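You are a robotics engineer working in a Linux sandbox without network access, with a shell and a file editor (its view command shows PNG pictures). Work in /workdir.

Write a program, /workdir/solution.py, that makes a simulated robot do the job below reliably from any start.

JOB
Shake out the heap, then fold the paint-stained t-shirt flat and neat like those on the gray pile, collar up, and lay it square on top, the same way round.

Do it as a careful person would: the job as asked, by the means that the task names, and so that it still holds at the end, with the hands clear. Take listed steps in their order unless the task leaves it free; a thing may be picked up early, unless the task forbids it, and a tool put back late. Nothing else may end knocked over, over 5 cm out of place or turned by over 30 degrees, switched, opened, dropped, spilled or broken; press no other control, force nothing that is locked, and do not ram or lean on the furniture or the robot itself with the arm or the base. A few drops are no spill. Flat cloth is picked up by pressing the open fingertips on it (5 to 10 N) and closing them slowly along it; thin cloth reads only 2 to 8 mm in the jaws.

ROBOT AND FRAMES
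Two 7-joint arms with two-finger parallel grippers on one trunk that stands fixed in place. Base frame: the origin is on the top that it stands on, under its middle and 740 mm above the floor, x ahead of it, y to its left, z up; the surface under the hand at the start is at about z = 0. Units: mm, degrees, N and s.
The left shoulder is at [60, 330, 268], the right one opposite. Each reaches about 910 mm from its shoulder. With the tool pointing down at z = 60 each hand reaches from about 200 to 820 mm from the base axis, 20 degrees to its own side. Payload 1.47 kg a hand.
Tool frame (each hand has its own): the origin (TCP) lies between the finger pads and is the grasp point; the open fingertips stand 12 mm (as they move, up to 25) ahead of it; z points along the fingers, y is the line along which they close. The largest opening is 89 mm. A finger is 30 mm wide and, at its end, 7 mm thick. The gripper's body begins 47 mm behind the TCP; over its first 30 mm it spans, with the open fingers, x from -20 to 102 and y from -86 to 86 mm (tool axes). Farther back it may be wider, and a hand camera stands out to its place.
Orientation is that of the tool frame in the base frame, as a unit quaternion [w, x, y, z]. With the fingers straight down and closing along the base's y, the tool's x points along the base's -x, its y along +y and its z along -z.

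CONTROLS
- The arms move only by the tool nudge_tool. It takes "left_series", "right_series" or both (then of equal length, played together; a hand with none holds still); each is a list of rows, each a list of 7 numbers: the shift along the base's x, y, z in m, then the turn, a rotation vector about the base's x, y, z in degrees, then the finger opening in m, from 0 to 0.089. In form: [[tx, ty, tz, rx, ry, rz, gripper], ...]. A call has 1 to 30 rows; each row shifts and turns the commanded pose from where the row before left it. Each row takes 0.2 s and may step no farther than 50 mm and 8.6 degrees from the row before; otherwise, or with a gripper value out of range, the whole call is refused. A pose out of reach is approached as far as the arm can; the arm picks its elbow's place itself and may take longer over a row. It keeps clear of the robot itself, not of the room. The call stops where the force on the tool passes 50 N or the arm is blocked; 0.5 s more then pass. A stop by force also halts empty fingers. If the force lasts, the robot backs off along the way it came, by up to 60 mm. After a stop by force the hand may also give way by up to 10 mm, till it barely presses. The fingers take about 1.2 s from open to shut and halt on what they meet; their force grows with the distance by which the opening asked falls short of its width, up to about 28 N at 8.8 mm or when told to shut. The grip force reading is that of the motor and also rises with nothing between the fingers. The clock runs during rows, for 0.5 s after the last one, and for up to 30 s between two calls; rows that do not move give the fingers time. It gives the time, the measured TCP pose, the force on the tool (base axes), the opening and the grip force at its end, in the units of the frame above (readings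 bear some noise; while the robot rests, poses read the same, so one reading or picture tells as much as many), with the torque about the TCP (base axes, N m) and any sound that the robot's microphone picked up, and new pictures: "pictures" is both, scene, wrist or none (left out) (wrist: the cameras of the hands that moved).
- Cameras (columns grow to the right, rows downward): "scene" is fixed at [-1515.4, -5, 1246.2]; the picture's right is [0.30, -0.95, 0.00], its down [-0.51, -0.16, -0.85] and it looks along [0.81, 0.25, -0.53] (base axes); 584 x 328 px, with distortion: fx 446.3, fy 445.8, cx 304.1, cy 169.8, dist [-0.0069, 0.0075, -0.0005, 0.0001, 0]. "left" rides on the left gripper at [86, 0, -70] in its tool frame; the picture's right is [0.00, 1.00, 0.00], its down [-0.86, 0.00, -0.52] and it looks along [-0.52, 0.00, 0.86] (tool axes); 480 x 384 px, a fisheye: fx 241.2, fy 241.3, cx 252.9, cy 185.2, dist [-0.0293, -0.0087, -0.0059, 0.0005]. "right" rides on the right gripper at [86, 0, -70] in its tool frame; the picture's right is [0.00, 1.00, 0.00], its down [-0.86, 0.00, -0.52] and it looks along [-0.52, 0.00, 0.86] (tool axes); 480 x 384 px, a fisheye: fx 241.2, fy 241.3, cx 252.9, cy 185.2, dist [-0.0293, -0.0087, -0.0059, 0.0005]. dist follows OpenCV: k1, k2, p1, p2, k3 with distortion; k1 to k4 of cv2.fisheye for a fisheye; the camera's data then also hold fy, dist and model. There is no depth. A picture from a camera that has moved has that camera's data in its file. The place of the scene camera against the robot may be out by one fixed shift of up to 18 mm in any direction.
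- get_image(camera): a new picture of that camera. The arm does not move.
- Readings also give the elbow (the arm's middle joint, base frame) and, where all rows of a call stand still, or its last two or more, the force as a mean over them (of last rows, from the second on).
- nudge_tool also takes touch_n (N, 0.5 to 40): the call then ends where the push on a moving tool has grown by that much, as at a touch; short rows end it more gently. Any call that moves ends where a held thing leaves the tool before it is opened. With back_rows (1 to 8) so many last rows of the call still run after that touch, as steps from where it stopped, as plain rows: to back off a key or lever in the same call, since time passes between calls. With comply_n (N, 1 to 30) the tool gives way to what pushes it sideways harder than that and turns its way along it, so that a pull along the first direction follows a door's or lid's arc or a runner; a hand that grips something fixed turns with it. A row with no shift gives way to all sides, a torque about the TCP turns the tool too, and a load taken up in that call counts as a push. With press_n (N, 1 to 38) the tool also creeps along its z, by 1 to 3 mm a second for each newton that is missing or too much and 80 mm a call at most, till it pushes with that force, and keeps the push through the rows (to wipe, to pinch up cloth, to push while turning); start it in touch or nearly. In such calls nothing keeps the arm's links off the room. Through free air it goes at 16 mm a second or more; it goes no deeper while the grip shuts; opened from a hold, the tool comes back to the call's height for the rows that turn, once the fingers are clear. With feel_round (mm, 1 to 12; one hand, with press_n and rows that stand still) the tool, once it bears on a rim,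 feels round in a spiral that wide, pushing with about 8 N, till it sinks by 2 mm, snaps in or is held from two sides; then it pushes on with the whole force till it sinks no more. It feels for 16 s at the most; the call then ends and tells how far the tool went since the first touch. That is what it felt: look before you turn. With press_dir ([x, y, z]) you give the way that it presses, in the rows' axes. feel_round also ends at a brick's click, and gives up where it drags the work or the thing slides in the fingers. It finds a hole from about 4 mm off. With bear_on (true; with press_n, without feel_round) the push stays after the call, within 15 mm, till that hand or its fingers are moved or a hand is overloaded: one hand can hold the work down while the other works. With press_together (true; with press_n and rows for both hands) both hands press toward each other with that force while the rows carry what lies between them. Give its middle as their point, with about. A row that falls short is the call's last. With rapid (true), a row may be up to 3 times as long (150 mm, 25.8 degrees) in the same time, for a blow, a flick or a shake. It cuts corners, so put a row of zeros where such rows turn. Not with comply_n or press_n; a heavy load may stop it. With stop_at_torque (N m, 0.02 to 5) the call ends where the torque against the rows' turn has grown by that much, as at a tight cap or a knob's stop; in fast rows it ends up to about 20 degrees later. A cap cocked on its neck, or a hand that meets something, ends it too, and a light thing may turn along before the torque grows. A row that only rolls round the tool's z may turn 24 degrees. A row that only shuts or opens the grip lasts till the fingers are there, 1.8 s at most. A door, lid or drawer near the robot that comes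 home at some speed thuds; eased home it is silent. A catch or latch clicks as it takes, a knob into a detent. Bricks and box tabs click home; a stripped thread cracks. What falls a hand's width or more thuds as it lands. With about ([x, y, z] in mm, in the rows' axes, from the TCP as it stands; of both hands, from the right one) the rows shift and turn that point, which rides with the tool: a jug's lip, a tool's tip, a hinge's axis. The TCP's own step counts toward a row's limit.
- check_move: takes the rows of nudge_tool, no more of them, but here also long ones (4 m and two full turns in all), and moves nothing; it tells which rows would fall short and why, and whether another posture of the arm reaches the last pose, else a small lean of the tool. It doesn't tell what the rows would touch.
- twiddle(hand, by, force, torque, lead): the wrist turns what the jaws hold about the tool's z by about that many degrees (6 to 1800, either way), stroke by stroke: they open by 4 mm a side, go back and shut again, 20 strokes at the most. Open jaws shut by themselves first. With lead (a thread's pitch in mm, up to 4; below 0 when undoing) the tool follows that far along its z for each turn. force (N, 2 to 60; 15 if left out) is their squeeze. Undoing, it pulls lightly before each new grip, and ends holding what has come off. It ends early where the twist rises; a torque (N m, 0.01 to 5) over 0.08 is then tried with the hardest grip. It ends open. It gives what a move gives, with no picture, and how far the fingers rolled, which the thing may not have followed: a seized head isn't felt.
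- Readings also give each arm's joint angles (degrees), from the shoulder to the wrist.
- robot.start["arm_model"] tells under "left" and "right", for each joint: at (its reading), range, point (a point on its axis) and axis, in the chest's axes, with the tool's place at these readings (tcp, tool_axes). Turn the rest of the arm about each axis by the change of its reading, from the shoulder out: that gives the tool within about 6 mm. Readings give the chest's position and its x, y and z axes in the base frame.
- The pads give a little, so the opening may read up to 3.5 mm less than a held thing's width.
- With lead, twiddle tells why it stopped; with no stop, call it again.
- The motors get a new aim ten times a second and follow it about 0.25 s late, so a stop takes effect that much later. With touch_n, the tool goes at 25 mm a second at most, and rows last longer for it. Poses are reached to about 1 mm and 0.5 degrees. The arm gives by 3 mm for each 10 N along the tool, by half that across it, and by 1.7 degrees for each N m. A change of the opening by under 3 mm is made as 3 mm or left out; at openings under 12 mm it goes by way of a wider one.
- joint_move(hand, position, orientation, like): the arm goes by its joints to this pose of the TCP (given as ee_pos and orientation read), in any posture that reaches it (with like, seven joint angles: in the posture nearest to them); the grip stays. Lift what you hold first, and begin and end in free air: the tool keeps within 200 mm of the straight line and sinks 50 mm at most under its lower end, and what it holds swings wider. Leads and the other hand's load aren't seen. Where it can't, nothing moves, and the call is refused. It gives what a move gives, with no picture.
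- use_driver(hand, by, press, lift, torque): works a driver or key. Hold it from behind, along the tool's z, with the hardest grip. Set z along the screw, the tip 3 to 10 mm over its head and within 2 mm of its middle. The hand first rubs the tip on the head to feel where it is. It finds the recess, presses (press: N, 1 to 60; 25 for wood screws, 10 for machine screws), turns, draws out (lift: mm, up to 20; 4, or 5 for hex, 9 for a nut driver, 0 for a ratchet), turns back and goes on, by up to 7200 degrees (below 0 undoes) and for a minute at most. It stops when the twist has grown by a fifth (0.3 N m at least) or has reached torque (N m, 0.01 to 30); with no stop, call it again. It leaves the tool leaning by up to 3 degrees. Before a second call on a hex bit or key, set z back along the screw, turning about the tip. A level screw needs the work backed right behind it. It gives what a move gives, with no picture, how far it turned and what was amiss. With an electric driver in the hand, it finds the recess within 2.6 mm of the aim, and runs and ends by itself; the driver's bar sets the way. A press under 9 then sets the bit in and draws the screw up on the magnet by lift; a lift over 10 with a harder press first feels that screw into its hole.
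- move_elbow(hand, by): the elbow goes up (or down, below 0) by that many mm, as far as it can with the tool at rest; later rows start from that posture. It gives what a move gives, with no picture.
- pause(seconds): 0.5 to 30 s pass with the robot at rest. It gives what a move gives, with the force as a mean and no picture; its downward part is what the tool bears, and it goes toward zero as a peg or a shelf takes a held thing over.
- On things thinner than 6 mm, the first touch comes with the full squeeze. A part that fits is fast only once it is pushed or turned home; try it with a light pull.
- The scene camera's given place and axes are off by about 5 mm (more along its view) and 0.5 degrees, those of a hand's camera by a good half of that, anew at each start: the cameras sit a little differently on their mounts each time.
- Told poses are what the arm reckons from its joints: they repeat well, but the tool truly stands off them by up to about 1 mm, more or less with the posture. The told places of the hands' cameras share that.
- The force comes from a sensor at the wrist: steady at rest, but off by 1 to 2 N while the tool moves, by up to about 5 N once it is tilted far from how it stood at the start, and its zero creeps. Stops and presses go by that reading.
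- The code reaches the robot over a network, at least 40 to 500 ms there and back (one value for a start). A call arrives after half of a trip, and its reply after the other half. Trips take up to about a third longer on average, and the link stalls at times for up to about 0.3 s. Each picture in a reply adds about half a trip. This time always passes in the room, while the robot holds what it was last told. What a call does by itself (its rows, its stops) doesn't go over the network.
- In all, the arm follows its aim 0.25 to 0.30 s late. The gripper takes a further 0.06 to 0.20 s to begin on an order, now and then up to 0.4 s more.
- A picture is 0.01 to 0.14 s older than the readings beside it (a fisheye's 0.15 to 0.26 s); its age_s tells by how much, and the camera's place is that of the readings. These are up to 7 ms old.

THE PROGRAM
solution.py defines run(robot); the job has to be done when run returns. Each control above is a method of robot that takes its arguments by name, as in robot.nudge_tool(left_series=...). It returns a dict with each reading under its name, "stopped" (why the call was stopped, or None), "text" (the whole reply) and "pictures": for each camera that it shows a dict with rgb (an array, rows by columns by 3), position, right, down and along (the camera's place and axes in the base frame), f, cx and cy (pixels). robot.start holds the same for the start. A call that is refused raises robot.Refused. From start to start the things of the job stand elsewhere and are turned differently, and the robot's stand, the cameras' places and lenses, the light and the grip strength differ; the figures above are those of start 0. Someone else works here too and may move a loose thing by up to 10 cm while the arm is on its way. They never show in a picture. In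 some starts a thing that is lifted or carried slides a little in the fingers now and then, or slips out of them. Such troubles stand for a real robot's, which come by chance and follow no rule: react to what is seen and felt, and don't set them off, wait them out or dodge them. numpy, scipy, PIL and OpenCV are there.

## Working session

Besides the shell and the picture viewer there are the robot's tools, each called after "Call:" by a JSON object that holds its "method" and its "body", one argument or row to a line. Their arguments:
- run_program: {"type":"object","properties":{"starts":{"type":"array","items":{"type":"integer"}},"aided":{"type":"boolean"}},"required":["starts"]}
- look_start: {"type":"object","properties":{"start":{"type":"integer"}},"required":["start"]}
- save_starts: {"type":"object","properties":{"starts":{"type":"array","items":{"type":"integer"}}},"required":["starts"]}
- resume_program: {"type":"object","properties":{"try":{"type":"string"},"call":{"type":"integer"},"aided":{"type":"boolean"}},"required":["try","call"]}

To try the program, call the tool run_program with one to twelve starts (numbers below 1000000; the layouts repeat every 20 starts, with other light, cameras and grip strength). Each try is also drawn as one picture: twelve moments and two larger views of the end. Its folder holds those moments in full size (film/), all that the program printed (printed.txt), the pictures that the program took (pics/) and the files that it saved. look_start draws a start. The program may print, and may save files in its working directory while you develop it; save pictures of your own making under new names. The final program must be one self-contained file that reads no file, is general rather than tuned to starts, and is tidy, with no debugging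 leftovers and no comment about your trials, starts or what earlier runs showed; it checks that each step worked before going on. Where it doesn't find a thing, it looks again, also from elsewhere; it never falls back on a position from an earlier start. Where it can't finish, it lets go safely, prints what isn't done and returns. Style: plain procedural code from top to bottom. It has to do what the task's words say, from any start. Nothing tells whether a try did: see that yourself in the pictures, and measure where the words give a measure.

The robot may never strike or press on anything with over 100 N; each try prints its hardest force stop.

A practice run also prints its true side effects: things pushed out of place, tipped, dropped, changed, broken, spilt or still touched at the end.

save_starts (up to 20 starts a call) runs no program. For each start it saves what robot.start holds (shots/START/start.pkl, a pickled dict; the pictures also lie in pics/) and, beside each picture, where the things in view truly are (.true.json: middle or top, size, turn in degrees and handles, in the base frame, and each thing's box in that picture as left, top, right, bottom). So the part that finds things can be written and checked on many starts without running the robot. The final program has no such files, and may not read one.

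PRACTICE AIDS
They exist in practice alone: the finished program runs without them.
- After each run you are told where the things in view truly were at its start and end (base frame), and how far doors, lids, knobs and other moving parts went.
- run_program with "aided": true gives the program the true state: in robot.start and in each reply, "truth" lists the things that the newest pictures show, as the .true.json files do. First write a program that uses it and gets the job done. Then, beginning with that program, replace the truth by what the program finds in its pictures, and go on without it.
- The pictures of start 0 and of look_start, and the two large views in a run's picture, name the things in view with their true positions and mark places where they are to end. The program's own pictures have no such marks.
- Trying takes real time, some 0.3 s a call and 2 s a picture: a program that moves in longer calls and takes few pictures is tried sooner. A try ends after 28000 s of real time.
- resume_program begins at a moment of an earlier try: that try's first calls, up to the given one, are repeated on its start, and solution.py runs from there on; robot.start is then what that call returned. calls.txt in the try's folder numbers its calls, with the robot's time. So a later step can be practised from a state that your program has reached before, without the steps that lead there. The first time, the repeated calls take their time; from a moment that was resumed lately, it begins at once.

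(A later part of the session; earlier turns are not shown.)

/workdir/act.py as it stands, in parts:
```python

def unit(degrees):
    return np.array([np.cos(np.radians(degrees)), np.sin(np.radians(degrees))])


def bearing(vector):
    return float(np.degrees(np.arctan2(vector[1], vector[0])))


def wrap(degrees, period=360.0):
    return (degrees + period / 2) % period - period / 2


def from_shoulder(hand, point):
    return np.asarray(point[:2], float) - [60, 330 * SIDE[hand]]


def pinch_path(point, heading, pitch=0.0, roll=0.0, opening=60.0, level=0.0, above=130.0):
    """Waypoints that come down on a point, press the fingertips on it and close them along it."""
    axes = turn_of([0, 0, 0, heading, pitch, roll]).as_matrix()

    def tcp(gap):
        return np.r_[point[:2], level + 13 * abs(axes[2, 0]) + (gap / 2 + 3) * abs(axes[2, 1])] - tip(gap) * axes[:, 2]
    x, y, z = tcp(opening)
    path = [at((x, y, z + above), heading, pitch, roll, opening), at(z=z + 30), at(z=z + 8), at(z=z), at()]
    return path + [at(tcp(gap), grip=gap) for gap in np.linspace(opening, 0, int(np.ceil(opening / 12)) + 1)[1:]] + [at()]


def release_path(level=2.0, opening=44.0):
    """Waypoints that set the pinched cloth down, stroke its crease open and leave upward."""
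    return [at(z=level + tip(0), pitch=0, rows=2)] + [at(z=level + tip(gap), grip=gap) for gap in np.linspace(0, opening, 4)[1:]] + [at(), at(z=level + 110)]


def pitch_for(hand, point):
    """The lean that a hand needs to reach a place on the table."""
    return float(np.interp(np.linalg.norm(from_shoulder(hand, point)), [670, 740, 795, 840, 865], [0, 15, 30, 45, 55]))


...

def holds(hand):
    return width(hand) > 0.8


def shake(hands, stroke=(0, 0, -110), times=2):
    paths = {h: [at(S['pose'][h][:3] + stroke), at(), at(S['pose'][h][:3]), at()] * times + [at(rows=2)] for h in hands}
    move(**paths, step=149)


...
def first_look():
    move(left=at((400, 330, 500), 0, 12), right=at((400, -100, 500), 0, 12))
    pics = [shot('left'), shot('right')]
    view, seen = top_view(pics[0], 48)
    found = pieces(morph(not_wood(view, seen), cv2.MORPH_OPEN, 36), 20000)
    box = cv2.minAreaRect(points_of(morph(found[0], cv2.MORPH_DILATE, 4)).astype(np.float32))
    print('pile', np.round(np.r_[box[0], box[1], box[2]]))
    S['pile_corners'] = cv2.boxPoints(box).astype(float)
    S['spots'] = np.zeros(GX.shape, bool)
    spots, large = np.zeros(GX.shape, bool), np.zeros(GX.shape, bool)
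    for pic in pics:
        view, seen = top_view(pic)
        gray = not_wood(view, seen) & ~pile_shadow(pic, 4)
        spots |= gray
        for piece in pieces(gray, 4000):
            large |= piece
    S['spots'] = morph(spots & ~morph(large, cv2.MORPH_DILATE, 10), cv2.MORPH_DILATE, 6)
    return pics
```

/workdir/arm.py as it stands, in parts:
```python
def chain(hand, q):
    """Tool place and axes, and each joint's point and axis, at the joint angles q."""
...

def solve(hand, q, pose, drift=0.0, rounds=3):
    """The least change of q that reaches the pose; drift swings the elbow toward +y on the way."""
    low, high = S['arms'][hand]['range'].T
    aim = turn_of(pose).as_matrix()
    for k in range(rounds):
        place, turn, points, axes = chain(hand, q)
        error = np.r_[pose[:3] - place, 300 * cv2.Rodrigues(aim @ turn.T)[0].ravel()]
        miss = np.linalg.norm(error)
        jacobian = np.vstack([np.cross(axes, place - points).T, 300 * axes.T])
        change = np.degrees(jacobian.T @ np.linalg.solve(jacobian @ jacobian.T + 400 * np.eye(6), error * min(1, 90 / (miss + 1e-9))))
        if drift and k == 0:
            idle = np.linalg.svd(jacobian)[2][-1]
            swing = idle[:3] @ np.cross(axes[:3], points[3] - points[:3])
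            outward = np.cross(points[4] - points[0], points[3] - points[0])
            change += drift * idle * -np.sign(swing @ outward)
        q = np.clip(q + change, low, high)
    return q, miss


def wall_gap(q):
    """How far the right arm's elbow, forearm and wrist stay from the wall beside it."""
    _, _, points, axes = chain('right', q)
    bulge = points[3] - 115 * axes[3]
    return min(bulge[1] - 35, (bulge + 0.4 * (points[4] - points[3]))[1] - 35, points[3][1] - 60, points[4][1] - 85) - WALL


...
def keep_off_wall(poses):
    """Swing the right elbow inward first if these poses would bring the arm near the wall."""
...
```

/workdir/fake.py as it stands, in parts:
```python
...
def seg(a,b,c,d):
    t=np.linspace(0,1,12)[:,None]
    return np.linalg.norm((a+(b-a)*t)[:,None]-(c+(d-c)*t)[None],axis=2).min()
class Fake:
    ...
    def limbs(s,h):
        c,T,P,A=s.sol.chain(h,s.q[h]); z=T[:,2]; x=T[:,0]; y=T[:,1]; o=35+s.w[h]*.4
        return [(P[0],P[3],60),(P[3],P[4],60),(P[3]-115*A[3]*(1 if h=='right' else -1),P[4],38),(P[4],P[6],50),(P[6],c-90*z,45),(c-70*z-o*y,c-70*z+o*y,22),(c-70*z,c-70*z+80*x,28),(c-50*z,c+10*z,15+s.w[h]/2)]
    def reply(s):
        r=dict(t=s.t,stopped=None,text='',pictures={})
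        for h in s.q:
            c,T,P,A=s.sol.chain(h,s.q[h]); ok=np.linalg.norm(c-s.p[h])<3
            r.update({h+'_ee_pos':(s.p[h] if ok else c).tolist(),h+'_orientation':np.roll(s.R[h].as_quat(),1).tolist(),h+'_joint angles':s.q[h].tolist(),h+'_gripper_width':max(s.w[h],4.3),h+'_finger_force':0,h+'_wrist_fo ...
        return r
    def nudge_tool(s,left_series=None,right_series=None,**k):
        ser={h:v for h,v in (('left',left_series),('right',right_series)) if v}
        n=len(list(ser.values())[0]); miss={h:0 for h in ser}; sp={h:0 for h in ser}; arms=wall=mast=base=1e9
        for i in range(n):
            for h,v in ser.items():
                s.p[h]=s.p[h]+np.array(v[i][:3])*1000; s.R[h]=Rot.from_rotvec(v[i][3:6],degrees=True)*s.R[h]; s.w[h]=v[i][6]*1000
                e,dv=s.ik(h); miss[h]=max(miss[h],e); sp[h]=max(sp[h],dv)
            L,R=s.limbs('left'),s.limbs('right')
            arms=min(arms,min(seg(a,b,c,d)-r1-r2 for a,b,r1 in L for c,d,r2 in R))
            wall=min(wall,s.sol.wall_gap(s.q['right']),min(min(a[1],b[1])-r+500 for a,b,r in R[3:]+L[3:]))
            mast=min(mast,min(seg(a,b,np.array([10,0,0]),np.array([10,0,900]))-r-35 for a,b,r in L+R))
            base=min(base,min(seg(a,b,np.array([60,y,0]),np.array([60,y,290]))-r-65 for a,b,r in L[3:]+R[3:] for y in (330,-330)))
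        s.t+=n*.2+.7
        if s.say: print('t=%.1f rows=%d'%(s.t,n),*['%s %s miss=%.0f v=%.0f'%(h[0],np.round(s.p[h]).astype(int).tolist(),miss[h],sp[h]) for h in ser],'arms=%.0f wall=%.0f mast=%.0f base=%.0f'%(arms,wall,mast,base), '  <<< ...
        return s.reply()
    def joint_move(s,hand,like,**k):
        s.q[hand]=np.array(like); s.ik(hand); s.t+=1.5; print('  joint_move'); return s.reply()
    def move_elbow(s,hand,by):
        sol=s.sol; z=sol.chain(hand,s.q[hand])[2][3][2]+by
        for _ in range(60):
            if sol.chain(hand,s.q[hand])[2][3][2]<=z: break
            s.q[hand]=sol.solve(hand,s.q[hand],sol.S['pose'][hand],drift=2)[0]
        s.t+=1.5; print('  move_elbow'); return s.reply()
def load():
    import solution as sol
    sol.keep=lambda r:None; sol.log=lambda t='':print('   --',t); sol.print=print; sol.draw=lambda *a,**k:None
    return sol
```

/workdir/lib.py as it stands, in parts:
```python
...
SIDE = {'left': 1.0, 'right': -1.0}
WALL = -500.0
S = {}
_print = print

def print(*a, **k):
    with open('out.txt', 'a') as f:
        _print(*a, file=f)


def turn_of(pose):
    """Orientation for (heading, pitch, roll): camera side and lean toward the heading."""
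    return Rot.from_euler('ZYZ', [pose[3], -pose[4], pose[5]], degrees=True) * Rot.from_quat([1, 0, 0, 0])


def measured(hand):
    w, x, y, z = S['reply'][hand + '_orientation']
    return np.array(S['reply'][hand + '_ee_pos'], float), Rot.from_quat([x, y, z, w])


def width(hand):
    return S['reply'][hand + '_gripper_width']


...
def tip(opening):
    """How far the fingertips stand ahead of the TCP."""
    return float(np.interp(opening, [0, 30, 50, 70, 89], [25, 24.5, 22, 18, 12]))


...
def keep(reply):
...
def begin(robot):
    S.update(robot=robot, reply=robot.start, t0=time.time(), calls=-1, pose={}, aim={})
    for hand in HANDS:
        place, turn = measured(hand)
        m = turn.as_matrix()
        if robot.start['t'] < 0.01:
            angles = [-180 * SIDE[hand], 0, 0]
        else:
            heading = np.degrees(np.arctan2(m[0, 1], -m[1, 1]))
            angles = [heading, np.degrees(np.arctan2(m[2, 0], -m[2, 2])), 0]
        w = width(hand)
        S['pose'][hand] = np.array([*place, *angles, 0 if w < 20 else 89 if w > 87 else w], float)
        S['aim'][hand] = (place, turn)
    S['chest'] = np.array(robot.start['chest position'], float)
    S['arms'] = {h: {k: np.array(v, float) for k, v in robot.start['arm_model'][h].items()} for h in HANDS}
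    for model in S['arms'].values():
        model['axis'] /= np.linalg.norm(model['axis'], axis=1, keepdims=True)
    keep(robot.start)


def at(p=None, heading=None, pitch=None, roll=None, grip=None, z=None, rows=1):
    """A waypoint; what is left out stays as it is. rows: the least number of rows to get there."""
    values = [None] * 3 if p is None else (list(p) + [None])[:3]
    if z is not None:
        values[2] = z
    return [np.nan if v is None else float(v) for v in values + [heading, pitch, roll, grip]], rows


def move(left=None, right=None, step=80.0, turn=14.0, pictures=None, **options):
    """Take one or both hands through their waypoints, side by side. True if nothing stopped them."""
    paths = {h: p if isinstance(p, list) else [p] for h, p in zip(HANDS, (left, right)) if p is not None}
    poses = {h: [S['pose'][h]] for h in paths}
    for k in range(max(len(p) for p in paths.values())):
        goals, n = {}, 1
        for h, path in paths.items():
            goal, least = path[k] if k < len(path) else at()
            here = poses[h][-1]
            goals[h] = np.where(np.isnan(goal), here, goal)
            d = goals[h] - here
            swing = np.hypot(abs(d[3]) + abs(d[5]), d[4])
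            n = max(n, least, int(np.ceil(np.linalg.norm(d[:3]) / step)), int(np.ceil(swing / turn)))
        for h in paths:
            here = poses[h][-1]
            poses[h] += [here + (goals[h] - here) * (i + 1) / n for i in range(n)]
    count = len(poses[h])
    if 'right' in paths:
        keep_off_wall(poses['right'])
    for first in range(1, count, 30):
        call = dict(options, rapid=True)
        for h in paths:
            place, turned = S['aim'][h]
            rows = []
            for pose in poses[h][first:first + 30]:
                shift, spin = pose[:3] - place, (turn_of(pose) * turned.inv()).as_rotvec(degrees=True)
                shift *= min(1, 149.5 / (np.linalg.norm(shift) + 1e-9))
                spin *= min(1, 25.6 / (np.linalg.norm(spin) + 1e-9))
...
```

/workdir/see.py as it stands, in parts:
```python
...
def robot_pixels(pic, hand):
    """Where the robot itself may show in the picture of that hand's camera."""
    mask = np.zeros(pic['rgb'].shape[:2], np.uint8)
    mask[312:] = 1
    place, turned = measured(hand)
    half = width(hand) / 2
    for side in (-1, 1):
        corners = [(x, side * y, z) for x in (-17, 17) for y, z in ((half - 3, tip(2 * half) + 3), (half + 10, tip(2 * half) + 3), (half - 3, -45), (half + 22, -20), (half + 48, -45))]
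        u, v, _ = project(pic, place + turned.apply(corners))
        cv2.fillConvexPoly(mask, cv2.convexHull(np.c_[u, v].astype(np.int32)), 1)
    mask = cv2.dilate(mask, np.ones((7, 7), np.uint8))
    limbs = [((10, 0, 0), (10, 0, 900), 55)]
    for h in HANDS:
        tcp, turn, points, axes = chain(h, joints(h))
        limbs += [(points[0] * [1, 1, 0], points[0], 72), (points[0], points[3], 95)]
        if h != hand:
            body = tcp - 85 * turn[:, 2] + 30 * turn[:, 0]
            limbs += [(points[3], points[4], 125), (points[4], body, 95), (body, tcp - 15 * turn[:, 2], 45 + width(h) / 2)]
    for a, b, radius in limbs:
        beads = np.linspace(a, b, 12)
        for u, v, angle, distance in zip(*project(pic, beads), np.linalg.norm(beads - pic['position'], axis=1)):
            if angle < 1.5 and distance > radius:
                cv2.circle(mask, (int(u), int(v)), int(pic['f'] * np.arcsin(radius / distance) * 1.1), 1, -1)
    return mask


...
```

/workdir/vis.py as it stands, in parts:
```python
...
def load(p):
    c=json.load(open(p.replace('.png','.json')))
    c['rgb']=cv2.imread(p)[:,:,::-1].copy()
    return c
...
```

View /workdir/v/m.png

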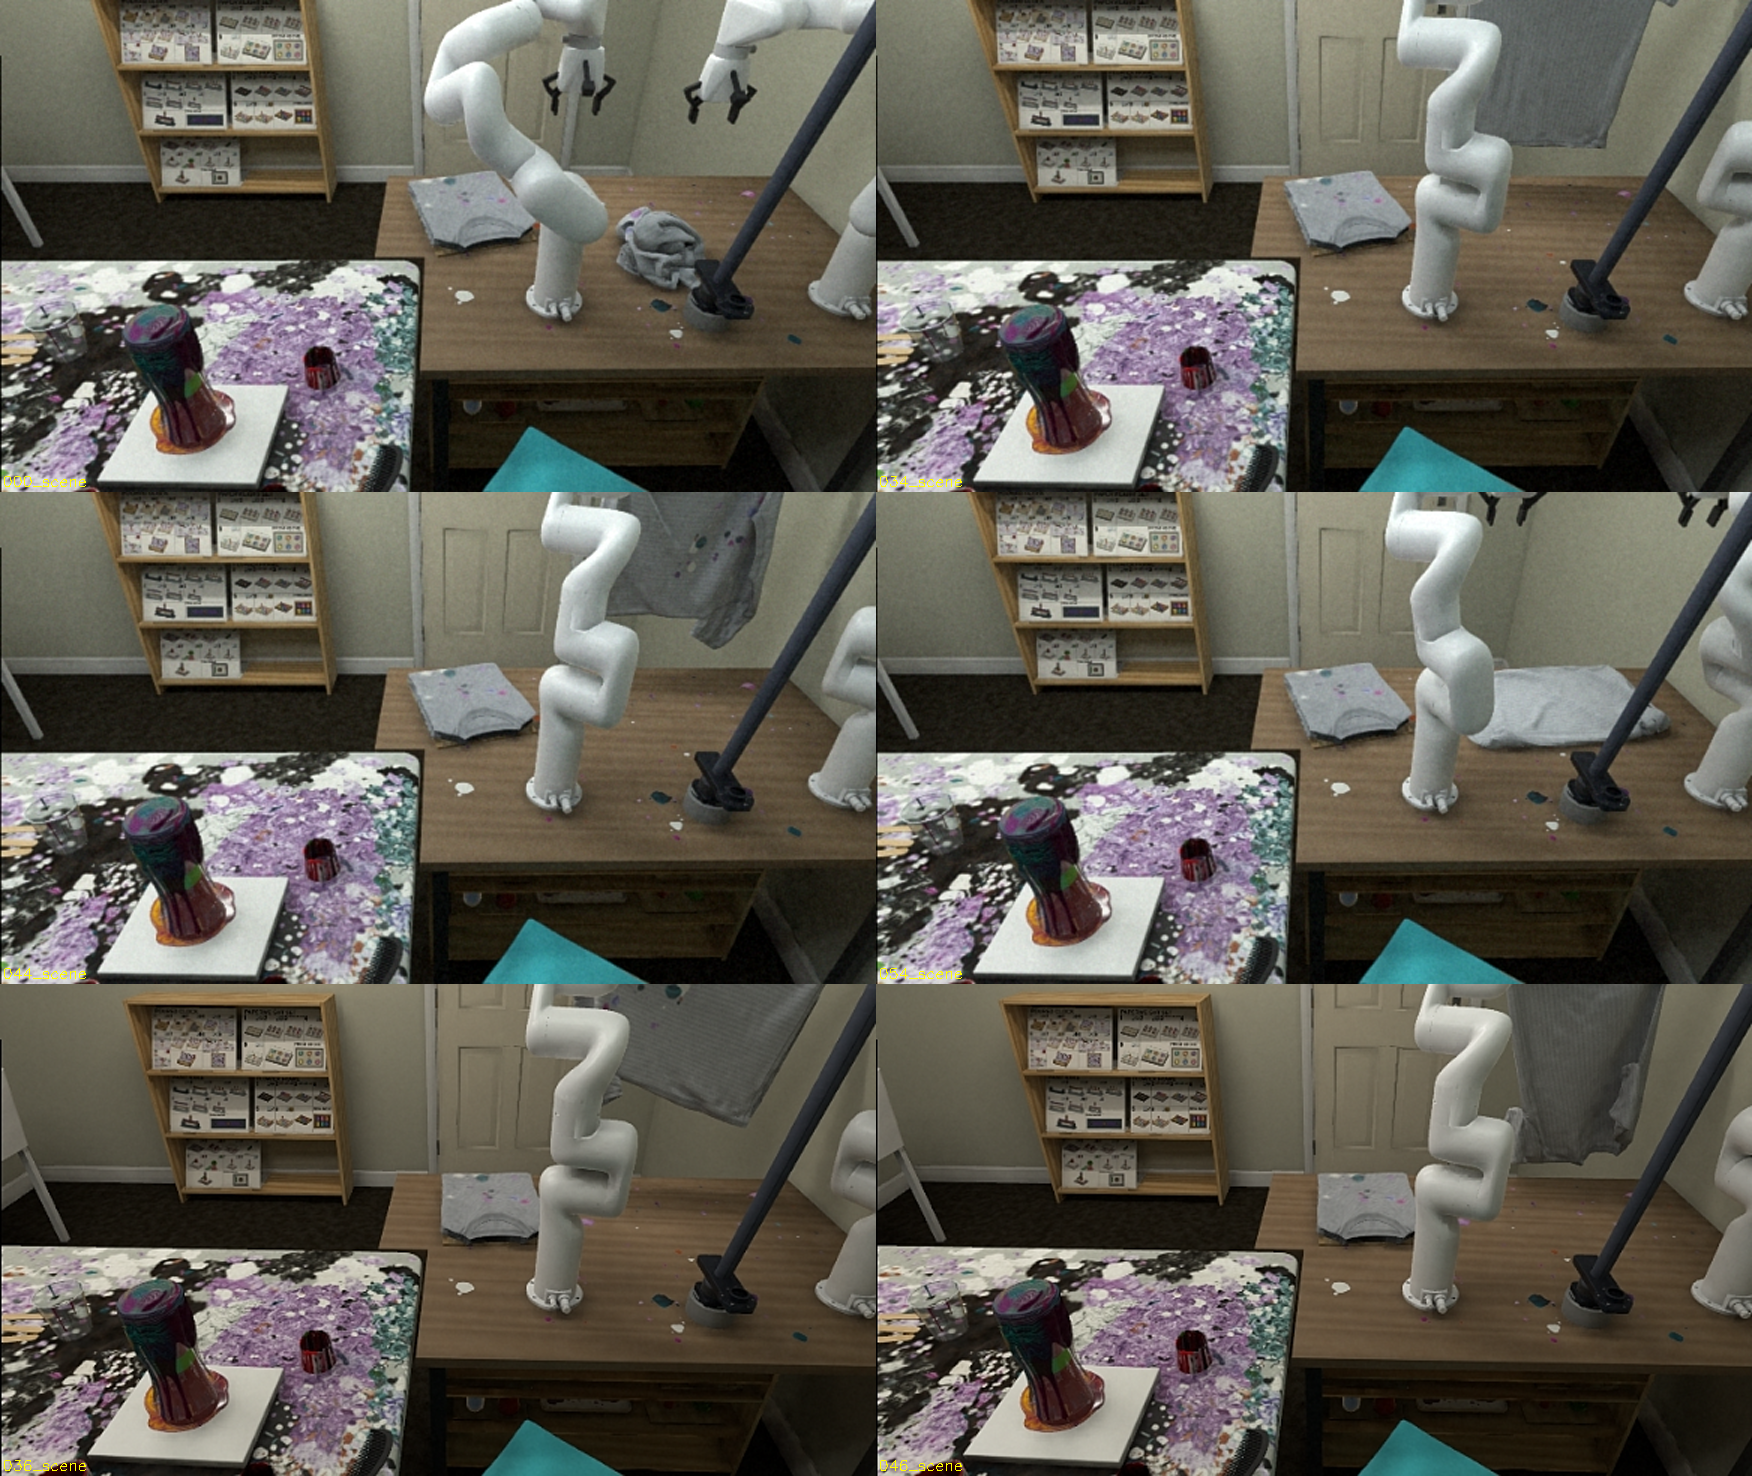

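```bash
cd /workdir; python - <<'EOF'
import vis, numpy as np
c=vis.load('runs/010_start10/pics/000_scene.png')
for px in ((712,280),(790,150),(866,20)):
    u,v=px[0]/1.5,px[1]/1.5
    d=np.array(c['along'])+np.array(c['right'])*(u-c['cx'])/c['f']+np.array(c['down'])*(v-c['cy'])/c['fy']
    p=np.array(c['position']); print(p+d*(-p[1]/d[1]))
c=vis.load('start0/pics/000_scene.png')
for u,v in ((414,215),(436,55)):
    d=np.array(c['along'])+np.array(c['right'])*(u-c['cx'])/c['f']+np.array(c['down'])*(v-c['cy'])/c['fy']
    p=np.array(c['position']); print(p,d, [np.round(p+d*((x-p[0])/d[0])) for x in (0,-150,-300)])
print(vis.load('runs/010_start10/pics/000_scene.png')['position'])
EOF
```

```text
[21.5591083  0.        93.3575507]
[-80.28785097   0.         442.30774231]
[-140.08426412    0.          659.49582552]
[-1515.4    -5.   1246.2] [ 0.82987057  0.00207964 -0.61822728] [array([  0.,  -1., 117.]), array([-150.,   -2.,  229.]), array([-300.,   -2.,  341.])]
[-1515.4    -5.   1246.2] [ 1.02694331  0.01221674 -0.31441391] [array([  0.,  13., 782.]), array([-150.,   11.,  828.]), array([-300.,    9.,  874.])]
[-942.0, 570.1, 837.8]
```

```bash
cd /workdir; python - <<'EOF'
s=open('lib.py').read()
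old=s[s.index("def turn_of"):s.index("def measured")]
s=s.replace(old,'''def unit(degrees):
    return np.array([np.cos(np.radians(degrees)), np.sin(np.radians(degrees))])


def bearing(vector):
    return float(np.degrees(np.arctan2(vector[1], vector[0])))


def wrap(degrees, period=360.0):
    return (degrees + period / 2) % period - period / 2


def from_shoulder(hand, point):
    return np.asarray(point[:2], float) - [60, 330 * SIDE[hand]]


def turn_of(pose):
    """Orientation of a pose [x, y, z, heading of the camera's side, lean toward x, lean toward y, grip]."""
    return Rot.from_rotvec([pose[5], -pose[4], 0], degrees=True) * Rot.from_euler('zx', [-pose[3], 180], degrees=True)


def stretch(hand, place, pitch):
    """How far the wrist is from the shoulder when the tool leans away from it by pitch."""
    out, up = np.linalg.norm(from_shoulder(hand, place)), place[2] - 268
    sin, cos = np.sin(np.radians(pitch)), np.cos(np.radians(pitch))
    return np.hypot(out * sin - up * cos - 247, out * cos + up * sin - 76)


def lean_for(hand, place):
    """The least lean with which the hand reaches a place with ease."""
    pitches = np.arange(0.0, 111)
    needed = stretch(hand, place, pitches)
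    return pitches[np.argmax(needed <= max(575, needed.min() + 8))] * unit(bearing(from_shoulder(hand, place)))


''')
old=s[s.index("        m = turn.as_matrix()"):s.index("        w = width(hand)")]
s=s.replace(old,'''        z = turn.as_matrix()[:, 2]
        lean = np.degrees(np.arccos(np.clip(-z[2], -1, 1))) * unit(bearing(z))
        heading = bearing((Rot.from_rotvec([-lean[1], lean[0], 0], degrees=True) * turn).as_matrix()[:, 0])
        angles = [-180 * SIDE[hand] if robot.start['t'] < 0.01 else heading, *lean]
''')
old=s[s.index("def at("):s.index("def move(")]
s=s.replace(old,'''def at(p=None, heading=None, lean=None, grip=None, z=None, rows=1):
    """A waypoint; what is left out stays as it is, but a new place gets the lean it needs. rows: the least number of rows."""
    place = [None] * 3 if p is None else (list(p) + [None])[:3]
    values = place[:2] + [place[2] if z is None else z, heading] + ([None] * 2 if lean is None else list(lean)) + [grip]
    return np.array([np.nan if v is None else float(v) for v in values]), rows


''')
s=s.replace('''            d = goals[h] - here
            swing = np.hypot(abs(d[3]) + abs(d[5]), d[4])
''','''            if np.isnan(goal[4]) and not np.isnan(goal[0]):
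                goals[h][4:6] = lean_for(h, goals[h])
            d = goals[h] - here
            swing = np.linalg.norm(d[3:6])
''')
s=s.replace('''    if 'right' in paths:
        keep_off_wall(poses['right'])
''','''    for h in paths:
        keep_clear(h, poses[h])
''')
open('lib.py','w').write(s)
s=open('act.py').read()
s=s[s.index("def pinch_path"):]
old=s[:s.index("def holds")]
s=s.replace(old,'''

def pinch_path(hand, point, heading=0.0, opening=60.0, level=0.0, above=120.0):
    """Waypoints that come down on a point, press the fingertips on it and close them along it."""
    lean = lean_for(hand, (*point[:2], level + 30))
    axes = turn_of([0, 0, 0, heading, *lean]).as_matrix()

    def tcp(gap):
        return np.r_[point[:2], level + 13 * abs(axes[2, 0]) + (gap / 2 + 3) * abs(axes[2, 1])] - tip(gap) * axes[:, 2]
    x, y, z = tcp(opening)
    path = [at((x, y, z + above), heading, lean, opening), at(z=z + 30), at(z=z + 8), at(z=z), at()]
    return path + [at(tcp(gap), lean=lean, grip=gap) for gap in np.linspace(opening, 0, 6)[1:]] + [at()]


def release_path(level=2.0, opening=44.0):
    """Waypoints that set the pinched cloth down, stroke its crease open and leave upward."""
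    return [at(z=level + tip(0), rows=2)] + [at(z=level + tip(gap), grip=gap) for gap in np.linspace(0, opening, 4)[1:]] + [at(), at(z=level + 110)]


''')
s=s.replace("paths = {h: [at(S['pose'][h][:3] + stroke), at(), at(S['pose'][h][:3]), at()] * times + [at(rows=2)] for h in hands}",
"paths = {h: [at(S['pose'][h][:3] + stroke, lean=S['pose'][h][4:6]), at(), at(S['pose'][h][:3], lean=S['pose'][h][4:6]), at()] * times + [at()] for h in hands}")
s=s.replace("move(left=at((400, 330, 500), 0, 12), right=at((400, -100, 500), 0, 12))","move(left=[at((400, 330, 500), 0, (12, 0)), at()], right=[at((400, -100, 500), 0, (12, 0)), at()])")
open('act.py','w').write(s)
s=open('see.py').read()
s=s.replace("limbs = [((10, 0, 0), (10, 0, 900), 55)]","limbs = [((40, 0, 0), (30, 0, 100), 55), (*MAST, 30)]")
open('see.py','w').write(s)
s=open('arm.py').read()
s=s[:s.index("def solve")]+'''def solve(hand, q, pose, drift=0.0, rounds=2):
    """The least change of q that reaches the pose; drift swings the elbow round the line from shoulder to wrist."""
    low, high = S['arms'][hand]['range'].T
    aim = turn_of(pose).as_matrix()
    for k in range(rounds):
        place, turn, points, axes = chain(hand, q)
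        error = np.r_[pose[:3] - place, 300 * cv2.Rodrigues(aim @ turn.T)[0].ravel()]
        jacobian = np.vstack([np.cross(axes, place - points).T, 300 * axes.T])
        change = np.degrees(jacobian.T @ np.linalg.solve(jacobian @ jacobian.T + 400 * np.eye(6), error * min(1, 90 / (np.linalg.norm(error) + 1e-9))))
        if drift and k == 0:
            idle = np.linalg.svd(jacobian)[2][-1]
            swing = idle[:3] @ np.cross(axes[:3], points[3] - points[:3])
            change += drift * idle * -np.sign(swing @ np.cross(points[4] - points[0], points[3] - points[0]))
        q = np.clip(q + change, low, high)
    return q


def clearance(hand, q):
    """How far an arm's elbow, forearm and wrist stay from the wall and the mast."""
    _, _, points, axes = chain(hand, q)
    bulge = points[3] + 115 * SIDE[hand] * axes[3]
    beads = np.array([bulge, bulge + 0.4 * (points[4] - bulge), points[3], (points[3] + points[4]) / 2, points[4]])
    radii = np.array([35, 40, 60, 55, 85])
    along = (MAST[1] - MAST[0]) / np.linalg.norm(MAST[1] - MAST[0])
    return min((beads[:, 1] - radii - WALL).min(), (np.linalg.norm(np.cross(beads - MAST[0], along), axis=1) - radii - 25).min())


def joints(hand):
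    return np.array(S['reply'][hand + '_joint angles'], float)


def least_clearance(hand, q, poses):
    gap = np.inf
    for pose in poses[1:]:
        q = solve(hand, q, pose)
        gap = min(gap, clearance(hand, q))
    return gap


def keep_clear(hand, poses):
    """Swing the elbow aside first if these poses would bring the arm near the wall or the mast."""
    start = joints(hand)
    gap, postures = least_clearance(hand, start, poses), [start]
    if gap > 15:
        return
    before, ways = gap, {1: [start], -1: [start]}
    for _ in range(9):
        for way, line in ways.items():
            line.append(solve(hand, solve(hand, line[-1], poses[0], 7 * way), poses[0], 7 * way, 3))
            new = min(least_clearance(hand, line[-1], poses), clearance(hand, line[-1]))
            if new > gap + 3:
                gap, postures = new, line[:]
        if gap > 38:
            break
    if gap < 15:
        print('   TIGHT', hand, np.round([before, gap]), np.round(poses[0]), np.round(poses[-1]))
    if gap < -10:
        raise RuntimeError('wall')
    if len(postures) > 1:
        rises = np.diff([chain(hand, q)[2][3][2] for q in postures])
        if (rises > 3).all() or (rises < -3).all():
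            S['reply'] = S['robot'].move_elbow(hand=hand, by=float(rises.sum()))
        else:
            place, turned = S['aim'][hand]
            S['reply'] = S['robot'].joint_move(hand=hand, position=place.tolist(), orientation=np.roll(turned.as_quat(), 1).tolist(), like=postures[-1].tolist())
        keep(S['reply'])
        print('   swivel', hand, len(postures) - 1, np.round([before, gap]), np.round(rises), 'err', np.abs(joints(hand) - postures[-1]).max().round())
'''
open('arm.py','w').write(s)
s=open('lib.py').read()
s=s.replace("WALL = -500.0\n","WALL = -500.0\nMAST = np.array([[48.0, 0, 0], [-190, 0, 830]])\n")
open('lib.py','w').write(s)
s=open('fake.py').read()
s=s.replace("s.sol.wall_gap(s.q['right'])","s.sol.clearance('right',s.q['right'])")
s=s.replace("seg(a,b,np.array([10,0,0]),np.array([10,0,900]))-r-35","seg(a,b,*s.sol.MAST)-r-22")
s=s.replace("(P[3]-115*A[3]*(1 if h=='right' else -1),P[4],38)","(P[3]+115*A[3]*s.sol.SIDE[h],P[4],38)")
old=s[s.index("    def move_elbow"):s.index("def load")]
s=s.replace(old,'''    def move_elbow(s,hand,by):
        sol=s.sol; Z=lambda q:sol.chain(hand,q)[2][3][2]; z=Z(s.q[hand])+by; P=sol.S['pose'][hand]
        way=max((1,-1),key=lambda w:Z(sol.solve(hand,s.q[hand],P,w))*np.sign(by))
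        for _ in range(200):
            if (Z(s.q[hand])-z)*np.sign(by)>=0: break
            s.q[hand]=sol.solve(hand,s.q[hand],P,way)
        s.t+=1.5; return s.reply()
''').replace("print('  joint_move'); ","")
open('fake.py','w').write(s)
EOF
python - <<'EOF'
import pickle,numpy as np
m=pickle.load(open('/workdir/shots/0/start.pkl','rb'))['arm_model']
for h in m:
    P=np.array(m[h]['point']);A=np.array(m[h]['axis'])
    print(h,A[3], np.cross(P[4]-P[0],P[3]-P[0])/np.linalg.norm(np.cross(P[4]-P[0],P[3]-P[0])))
EOF
```

```text
left [ 0.4463  0.8656 -0.227 ] [-0.44639514 -0.86554023  0.22709357]
right [-0.6412  0.7673 -0.0097] [ 0.64120353 -0.76731005  0.0096601 ]
```

```bash
cd /workdir; ls -la; wc -l *.py; cat b.sh
```

```text
total 172
drwxr-xr-x  8 agent agent  4096 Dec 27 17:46 .
drwxr-xr-x 22 root  root   4096 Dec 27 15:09 ..
-rw-r--r--  1 agent agent  1096 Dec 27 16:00 a1.py
-rw-r--r--  1 agent agent  2818 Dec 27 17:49 act.py
-rw-r--r--  1 agent agent  3841 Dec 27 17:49 arm.py
-rw-r--r--  1 agent agent    67 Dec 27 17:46 b.sh
-rw-r--r--  1 agent agent  5943 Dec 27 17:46 e.py
-rw-r--r--  1 agent agent  1717 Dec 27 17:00 e007.py
-rw-r--r--  1 agent agent  3786 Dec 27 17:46 e010.py
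-rw-r--r--  1 agent agent   453 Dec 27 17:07 f1.py
-rw-r--r--  1 agent agent   681 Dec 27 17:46 f2.py
-rw-r--r--  1 agent agent  4184 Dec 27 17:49 fake.py
-rw-r--r--  1 agent agent  2889 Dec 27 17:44 fit.py
-rw-r--r--  1 agent agent  2244 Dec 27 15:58 kin.py
-rw-r--r--  1 agent agent  7365 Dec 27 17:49 lib.py
-rw-r--r--  1 agent agent  4125 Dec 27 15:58 lib0.py
-rw-r--r--  1 agent agent   496 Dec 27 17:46 mkstate.py
-rw-r--r--  1 agent agent   774 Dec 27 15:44 mont.py
-rw-r--r--  1 agent agent  2751 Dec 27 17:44 off.py
drwxr-xr-x  2 agent agent  4096 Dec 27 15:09 pics
drwxr-xr-x 35 agent agent  4096 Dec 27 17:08 runs
-rw-r--r--  1 agent agent  6679 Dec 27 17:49 see.py
drwxr-xr-x 22 agent agent  4096 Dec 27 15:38 shots
-rw-r--r--  1 agent agent 31260 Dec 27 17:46 solution.py
drwxr-xr-x  3 agent agent  4096 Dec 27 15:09 start0
-rw-r--r--  1 agent agent  2655 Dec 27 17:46 state.py
-rw-r--r--  1 agent agent   810 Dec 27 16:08 t1.py
-rw-r--r--  1 agent agent   526 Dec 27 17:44 t2.py
drwxr-xr-x  2 agent agent  4096 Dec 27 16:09 tmp
drwxr-xr-x  2 agent agent  4096 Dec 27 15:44 v
-rw-r--r--  1 agent agent  1844 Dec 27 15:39 vis.py
   22 a1.py
   62 act.py
   82 arm.py
  120 e.py
   30 e007.py
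   60 e010.py
    9 f1.py
   13 f2.py
   66 fake.py
   55 fit.py
   49 kin.py
  171 lib.py
   86 lib0.py
    5 mkstate.py
   13 mont.py
   43 off.py
  145 see.py
  627 solution.py
    6 state.py
   13 t1.py
   11 t2.py
   41 vis.py
 1729 total
cat lib.py arm.py see.py fit.py act.py state.py e.py > solution.py
```

```bash
cd /workdir; cat lib.py arm.py
```

```text
import time, json
import cv2
import numpy as np
from scipy.optimize import least_squares
from scipy.spatial.transform import Rotation as Rot

HANDS = ('left', 'right')
OTHER = {'left': 'right', 'right': 'left'}
SIDE = {'left': 1.0, 'right': -1.0}
WALL = -500.0
MAST = np.array([[48.0, 0, 0], [-190, 0, 830]])
S = {}
_print = print


def print(*a, **k):
    with open('out.txt', 'a') as f:
        _print(*a, file=f)


def unit(degrees):
    return np.array([np.cos(np.radians(degrees)), np.sin(np.radians(degrees))])


def bearing(vector):
    return float(np.degrees(np.arctan2(vector[1], vector[0])))


def wrap(degrees, period=360.0):
    return (degrees + period / 2) % period - period / 2


def from_shoulder(hand, point):
    return np.asarray(point[:2], float) - [60, 330 * SIDE[hand]]


def turn_of(pose):
    """Orientation of a pose [x, y, z, heading of the camera's side, lean toward x, lean toward y, grip]."""
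    return Rot.from_rotvec([pose[5], -pose[4], 0], degrees=True) * Rot.from_euler('zx', [-pose[3], 180], degrees=True)


def stretch(hand, place, pitch):
    """How far the wrist is from the shoulder when the tool leans away from it by pitch."""
    out, up = np.linalg.norm(from_shoulder(hand, place)), place[2] - 268
    sin, cos = np.sin(np.radians(pitch)), np.cos(np.radians(pitch))
    return np.hypot(out * sin - up * cos - 247, out * cos + up * sin - 76)


def lean_for(hand, place):
    """The least lean with which the hand reaches a place with ease."""
    pitches = np.arange(0.0, 111)
    needed = stretch(hand, place, pitches)
    return pitches[np.argmax(needed <= max(575, needed.min() + 8))] * unit(bearing(from_shoulder(hand, place)))


def measured(hand):
    w, x, y, z = S['reply'][hand + '_orientation']
    return np.array(S['reply'][hand + '_ee_pos'], float), Rot.from_quat([x, y, z, w])


def width(hand):
    return S['reply'][hand + '_gripper_width']


def force(hand):
    return np.array(S['reply'][hand + '_wrist_force'], float)


def tip(opening):
    """How far the fingertips stand ahead of the TCP."""
    return float(np.interp(opening, [0, 30, 50, 70, 89], [25, 24.5, 22, 18, 12]))


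def log(tag=''):
    r = S['reply']
    print('%s #%d t=%.1f wall=%.0f' % (tag, S['calls'], r['t'], time.time() - S['t0']), *[
        '| %s %s w=%.1f ff=%.0f F=%s elb=%s' % (h[0], np.round(measured(h)[0]).astype(int).tolist(), width(h), r[h + '_finger_force'], np.round(force(h), 1).tolist(), np.round(r[h + '_elbow']).astype(int).tolist()) for h in HANDS], flush=True)


def keep(reply):
    S['calls'] += 1
    with open('log.jsonl', 'a') as f:
        f.write(json.dumps(dict({k: v for k, v in reply.items() if k != 'pictures'}, call=S['calls'], pose={h: S['pose'][h].tolist() for h in HANDS}), default=str) + '\n')
    for t in reply.get('truth', []):
        if 'paint' in t['name']:
            S['truth'] = t
            if reply.get('pictures'):
                print('   truth', np.round(t['own_corners']).astype(int).tolist(), 'neck', np.round(t['neck']).astype(int).tolist(), 'open', t['lies_open'], 'top', t['top_z'])


def begin(robot):
    S.update(robot=robot, reply=robot.start, t0=time.time(), calls=-1, pose={}, aim={})
    for hand in HANDS:
        place, turn = measured(hand)
        z = turn.as_matrix()[:, 2]
        lean = np.degrees(np.arccos(np.clip(-z[2], -1, 1))) * unit(bearing(z))
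        heading = bearing((Rot.from_rotvec([-lean[1], lean[0], 0], degrees=True) * turn).as_matrix()[:, 0])
        angles = [-180 * SIDE[hand] if robot.start['t'] < 0.01 else heading, *lean]
        w = width(hand)
        S['pose'][hand] = np.array([*place, *angles, 0 if w < 20 else 89 if w > 87 else w], float)
        S['aim'][hand] = (place, turn)
    S['chest'] = np.array(robot.start['chest position'], float)
    S['arms'] = {h: {k: np.array(v, float) for k, v in robot.start['arm_model'][h].items()} for h in HANDS}
    for model in S['arms'].values():
        model['axis'] /= np.linalg.norm(model['axis'], axis=1, keepdims=True)
    keep(robot.start)


def at(p=None, heading=None, lean=None, grip=None, z=None, rows=1):
    """A waypoint; what is left out stays as it is, but a new place gets the lean it needs. rows: the least number of rows."""
    place = [None] * 3 if p is None else (list(p) + [None])[:3]
    values = place[:2] + [place[2] if z is None else z, heading] + ([None] * 2 if lean is None else list(lean)) + [grip]
    return np.array([np.nan if v is None else float(v) for v in values]), rows


def move(left=None, right=None, step=80.0, turn=14.0, pictures=None, **options):
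    """Take one or both hands through their waypoints, side by side. True if nothing stopped them."""
    paths = {h: p if isinstance(p, list) else [p] for h, p in zip(HANDS, (left, right)) if p is not None}
    poses = {h: [S['pose'][h]] for h in paths}
    for k in range(max(len(p) for p in paths.values())):
        goals, n = {}, 1
        for h, path in paths.items():
            goal, least = path[k] if k < len(path) else at()
            here = poses[h][-1]
            goals[h] = np.where(np.isnan(goal), here, goal)
            if np.isnan(goal[4]) and not np.isnan(goal[0]):
                goals[h][4:6] = lean_for(h, goals[h])
            d = goals[h] - here
            swing = np.linalg.norm(d[3:6])
            n = max(n, least, int(np.ceil(np.linalg.norm(d[:3]) / step)), int(np.ceil(swing / turn)))
        for h in paths:
            here = poses[h][-1]
            poses[h] += [here + (goals[h] - here) * (i + 1) / n for i in range(n)]
    count = len(poses[h])
    for h in paths:
        keep_clear(h, poses[h])
    for first in range(1, count, 30):
        call = dict(options, rapid=True)
        for h in paths:
            place, turned = S['aim'][h]
            rows = []
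            for pose in poses[h][first:first + 30]:
                shift, spin = pose[:3] - place, (turn_of(pose) * turned.inv()).as_rotvec(degrees=True)
                shift *= min(1, 149.5 / (np.linalg.norm(shift) + 1e-9))
                spin *= min(1, 25.6 / (np.linalg.norm(spin) + 1e-9))
                if np.linalg.norm(shift) < 0.02 and np.linalg.norm(spin) < 0.01:
                    shift, spin = np.zeros(3), np.zeros(3)
                place, turned = place + shift, Rot.from_rotvec(spin, degrees=True) * turned
                rows.append([*map(float, shift / 1000), *map(float, spin), float(np.clip(pose[6], 0, 89)) / 1000])
            call[h + '_series'] = rows
            S['pose'][h], S['aim'][h] = pose.copy(), (place, turned)
        if pictures and first + 30 >= count:
            call['pictures'] = pictures
        reply = S['reply'] = S['robot'].nudge_tool(**call)
        keep(reply)
        for h in paths:
            place, turned = measured(h)
            if reply['stopped'] or np.linalg.norm(place - S['aim'][h][0]) > 12:
                if not (reply['stopped'] and 'touch_n' in options):
                    print('   OFF', h, np.round(place - S['aim'][h][0]), reply['stopped'], [l for l in reply['text'].split('\n') if not l.startswith(('left', 'right', 'chest', 't:', 'truth'))])
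                S['aim'][h] = (place, turned)
                S['pose'][h][:3] = place
        if reply['stopped']:
            return False
    return True


def picture(camera):
    reply = S['robot'].get_image(camera=camera)
    keep(reply)
    return reply['pictures'][camera]


def chain(hand, q):
    """Tool place and axes, and each joint's point and axis, at the joint angles q."""
    model = S['arms'][hand]
    turn, shift, points, axes = np.eye(3), S['chest'].copy(), [], []
    for point, axis, angle in zip(model['point'], model['axis'], np.radians(q - model['at'])):
        points.append(turn @ point + shift)
        axes.append(turn @ axis)
        own = cv2.Rodrigues(axis * angle)[0]
        shift = shift + turn @ (point - own @ point)
        turn = turn @ own
    return turn @ model['tcp'] + shift, turn @ model['tool_axes'].T, np.array(points), np.array(axes)


def solve(hand, q, pose, drift=0.0, rounds=2):
    """The least change of q that reaches the pose; drift swings the elbow round the line from shoulder to wrist."""
    low, high = S['arms'][hand]['range'].T
    aim = turn_of(pose).as_matrix()
    for k in range(rounds):
        place, turn, points, axes = chain(hand, q)
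        error = np.r_[pose[:3] - place, 300 * cv2.Rodrigues(aim @ turn.T)[0].ravel()]
        jacobian = np.vstack([np.cross(axes, place - points).T, 300 * axes.T])
        change = np.degrees(jacobian.T @ np.linalg.solve(jacobian @ jacobian.T + 400 * np.eye(6), error * min(1, 90 / (np.linalg.norm(error) + 1e-9))))
        if drift and k == 0:
            idle = np.linalg.svd(jacobian)[2][-1]
            swing = idle[:3] @ np.cross(axes[:3], points[3] - points[:3])
            change += drift * idle * -np.sign(swing @ np.cross(points[4] - points[0], points[3] - points[0]))
        q = np.clip(q + change, low, high)
    return q


def clearance(hand, q):
    """How far an arm's elbow, forearm and wrist stay from the wall and the mast."""
    _, _, points, axes = chain(hand, q)
    bulge = points[3] + 115 * SIDE[hand] * axes[3]
    beads = np.array([bulge, bulge + 0.4 * (points[4] - bulge), points[3], (points[3] + points[4]) / 2, points[4]])
    radii = np.array([35, 40, 60, 55, 85])
    along = (MAST[1] - MAST[0]) / np.linalg.norm(MAST[1] - MAST[0])
    return min((beads[:, 1] - radii - WALL).min(), (np.linalg.norm(np.cross(beads - MAST[0], along), axis=1) - radii - 25).min())


def joints(hand):
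    return np.array(S['reply'][hand + '_joint angles'], float)


def least_clearance(hand, q, poses):
    gap = np.inf
    for pose in poses[1:]:
        q = solve(hand, q, pose)
        gap = min(gap, clearance(hand, q))
    return gap


def keep_clear(hand, poses):
    """Swing the elbow aside first if these poses would bring the arm near the wall or the mast."""
    start = joints(hand)
    gap, postures = least_clearance(hand, start, poses), [start]
    if gap > 15:
        return
    before, ways = gap, {1: [start], -1: [start]}
    for _ in range(9):
        for way, line in ways.items():
            line.append(solve(hand, solve(hand, line[-1], poses[0], 7 * way), poses[0], 7 * way, 3))
            new = min(least_clearance(hand, line[-1], poses), clearance(hand, line[-1]))
            if new > gap + 3:
                gap, postures = new, line[:]
        if gap > 38:
            break
    if gap < 15:
        print('   TIGHT', hand, np.round([before, gap]), np.round(poses[0]), np.round(poses[-1]))
    if gap < -10:
        raise RuntimeError('wall')
    if len(postures) > 1:
        rises = np.diff([chain(hand, q)[2][3][2] for q in postures])
        if (rises > 3).all() or (rises < -3).all():
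            S['reply'] = S['robot'].move_elbow(hand=hand, by=float(rises.sum()))
        else:
            place, turned = S['aim'][hand]
            S['reply'] = S['robot'].joint_move(hand=hand, position=place.tolist(), orientation=np.roll(turned.as_quat(), 1).tolist(), like=postures[-1].tolist())
        keep(S['reply'])
        print('   swivel', hand, len(postures) - 1, np.round([before, gap]), np.round(rises), 'err', np.abs(joints(hand) - postures[-1]).max().round())
```

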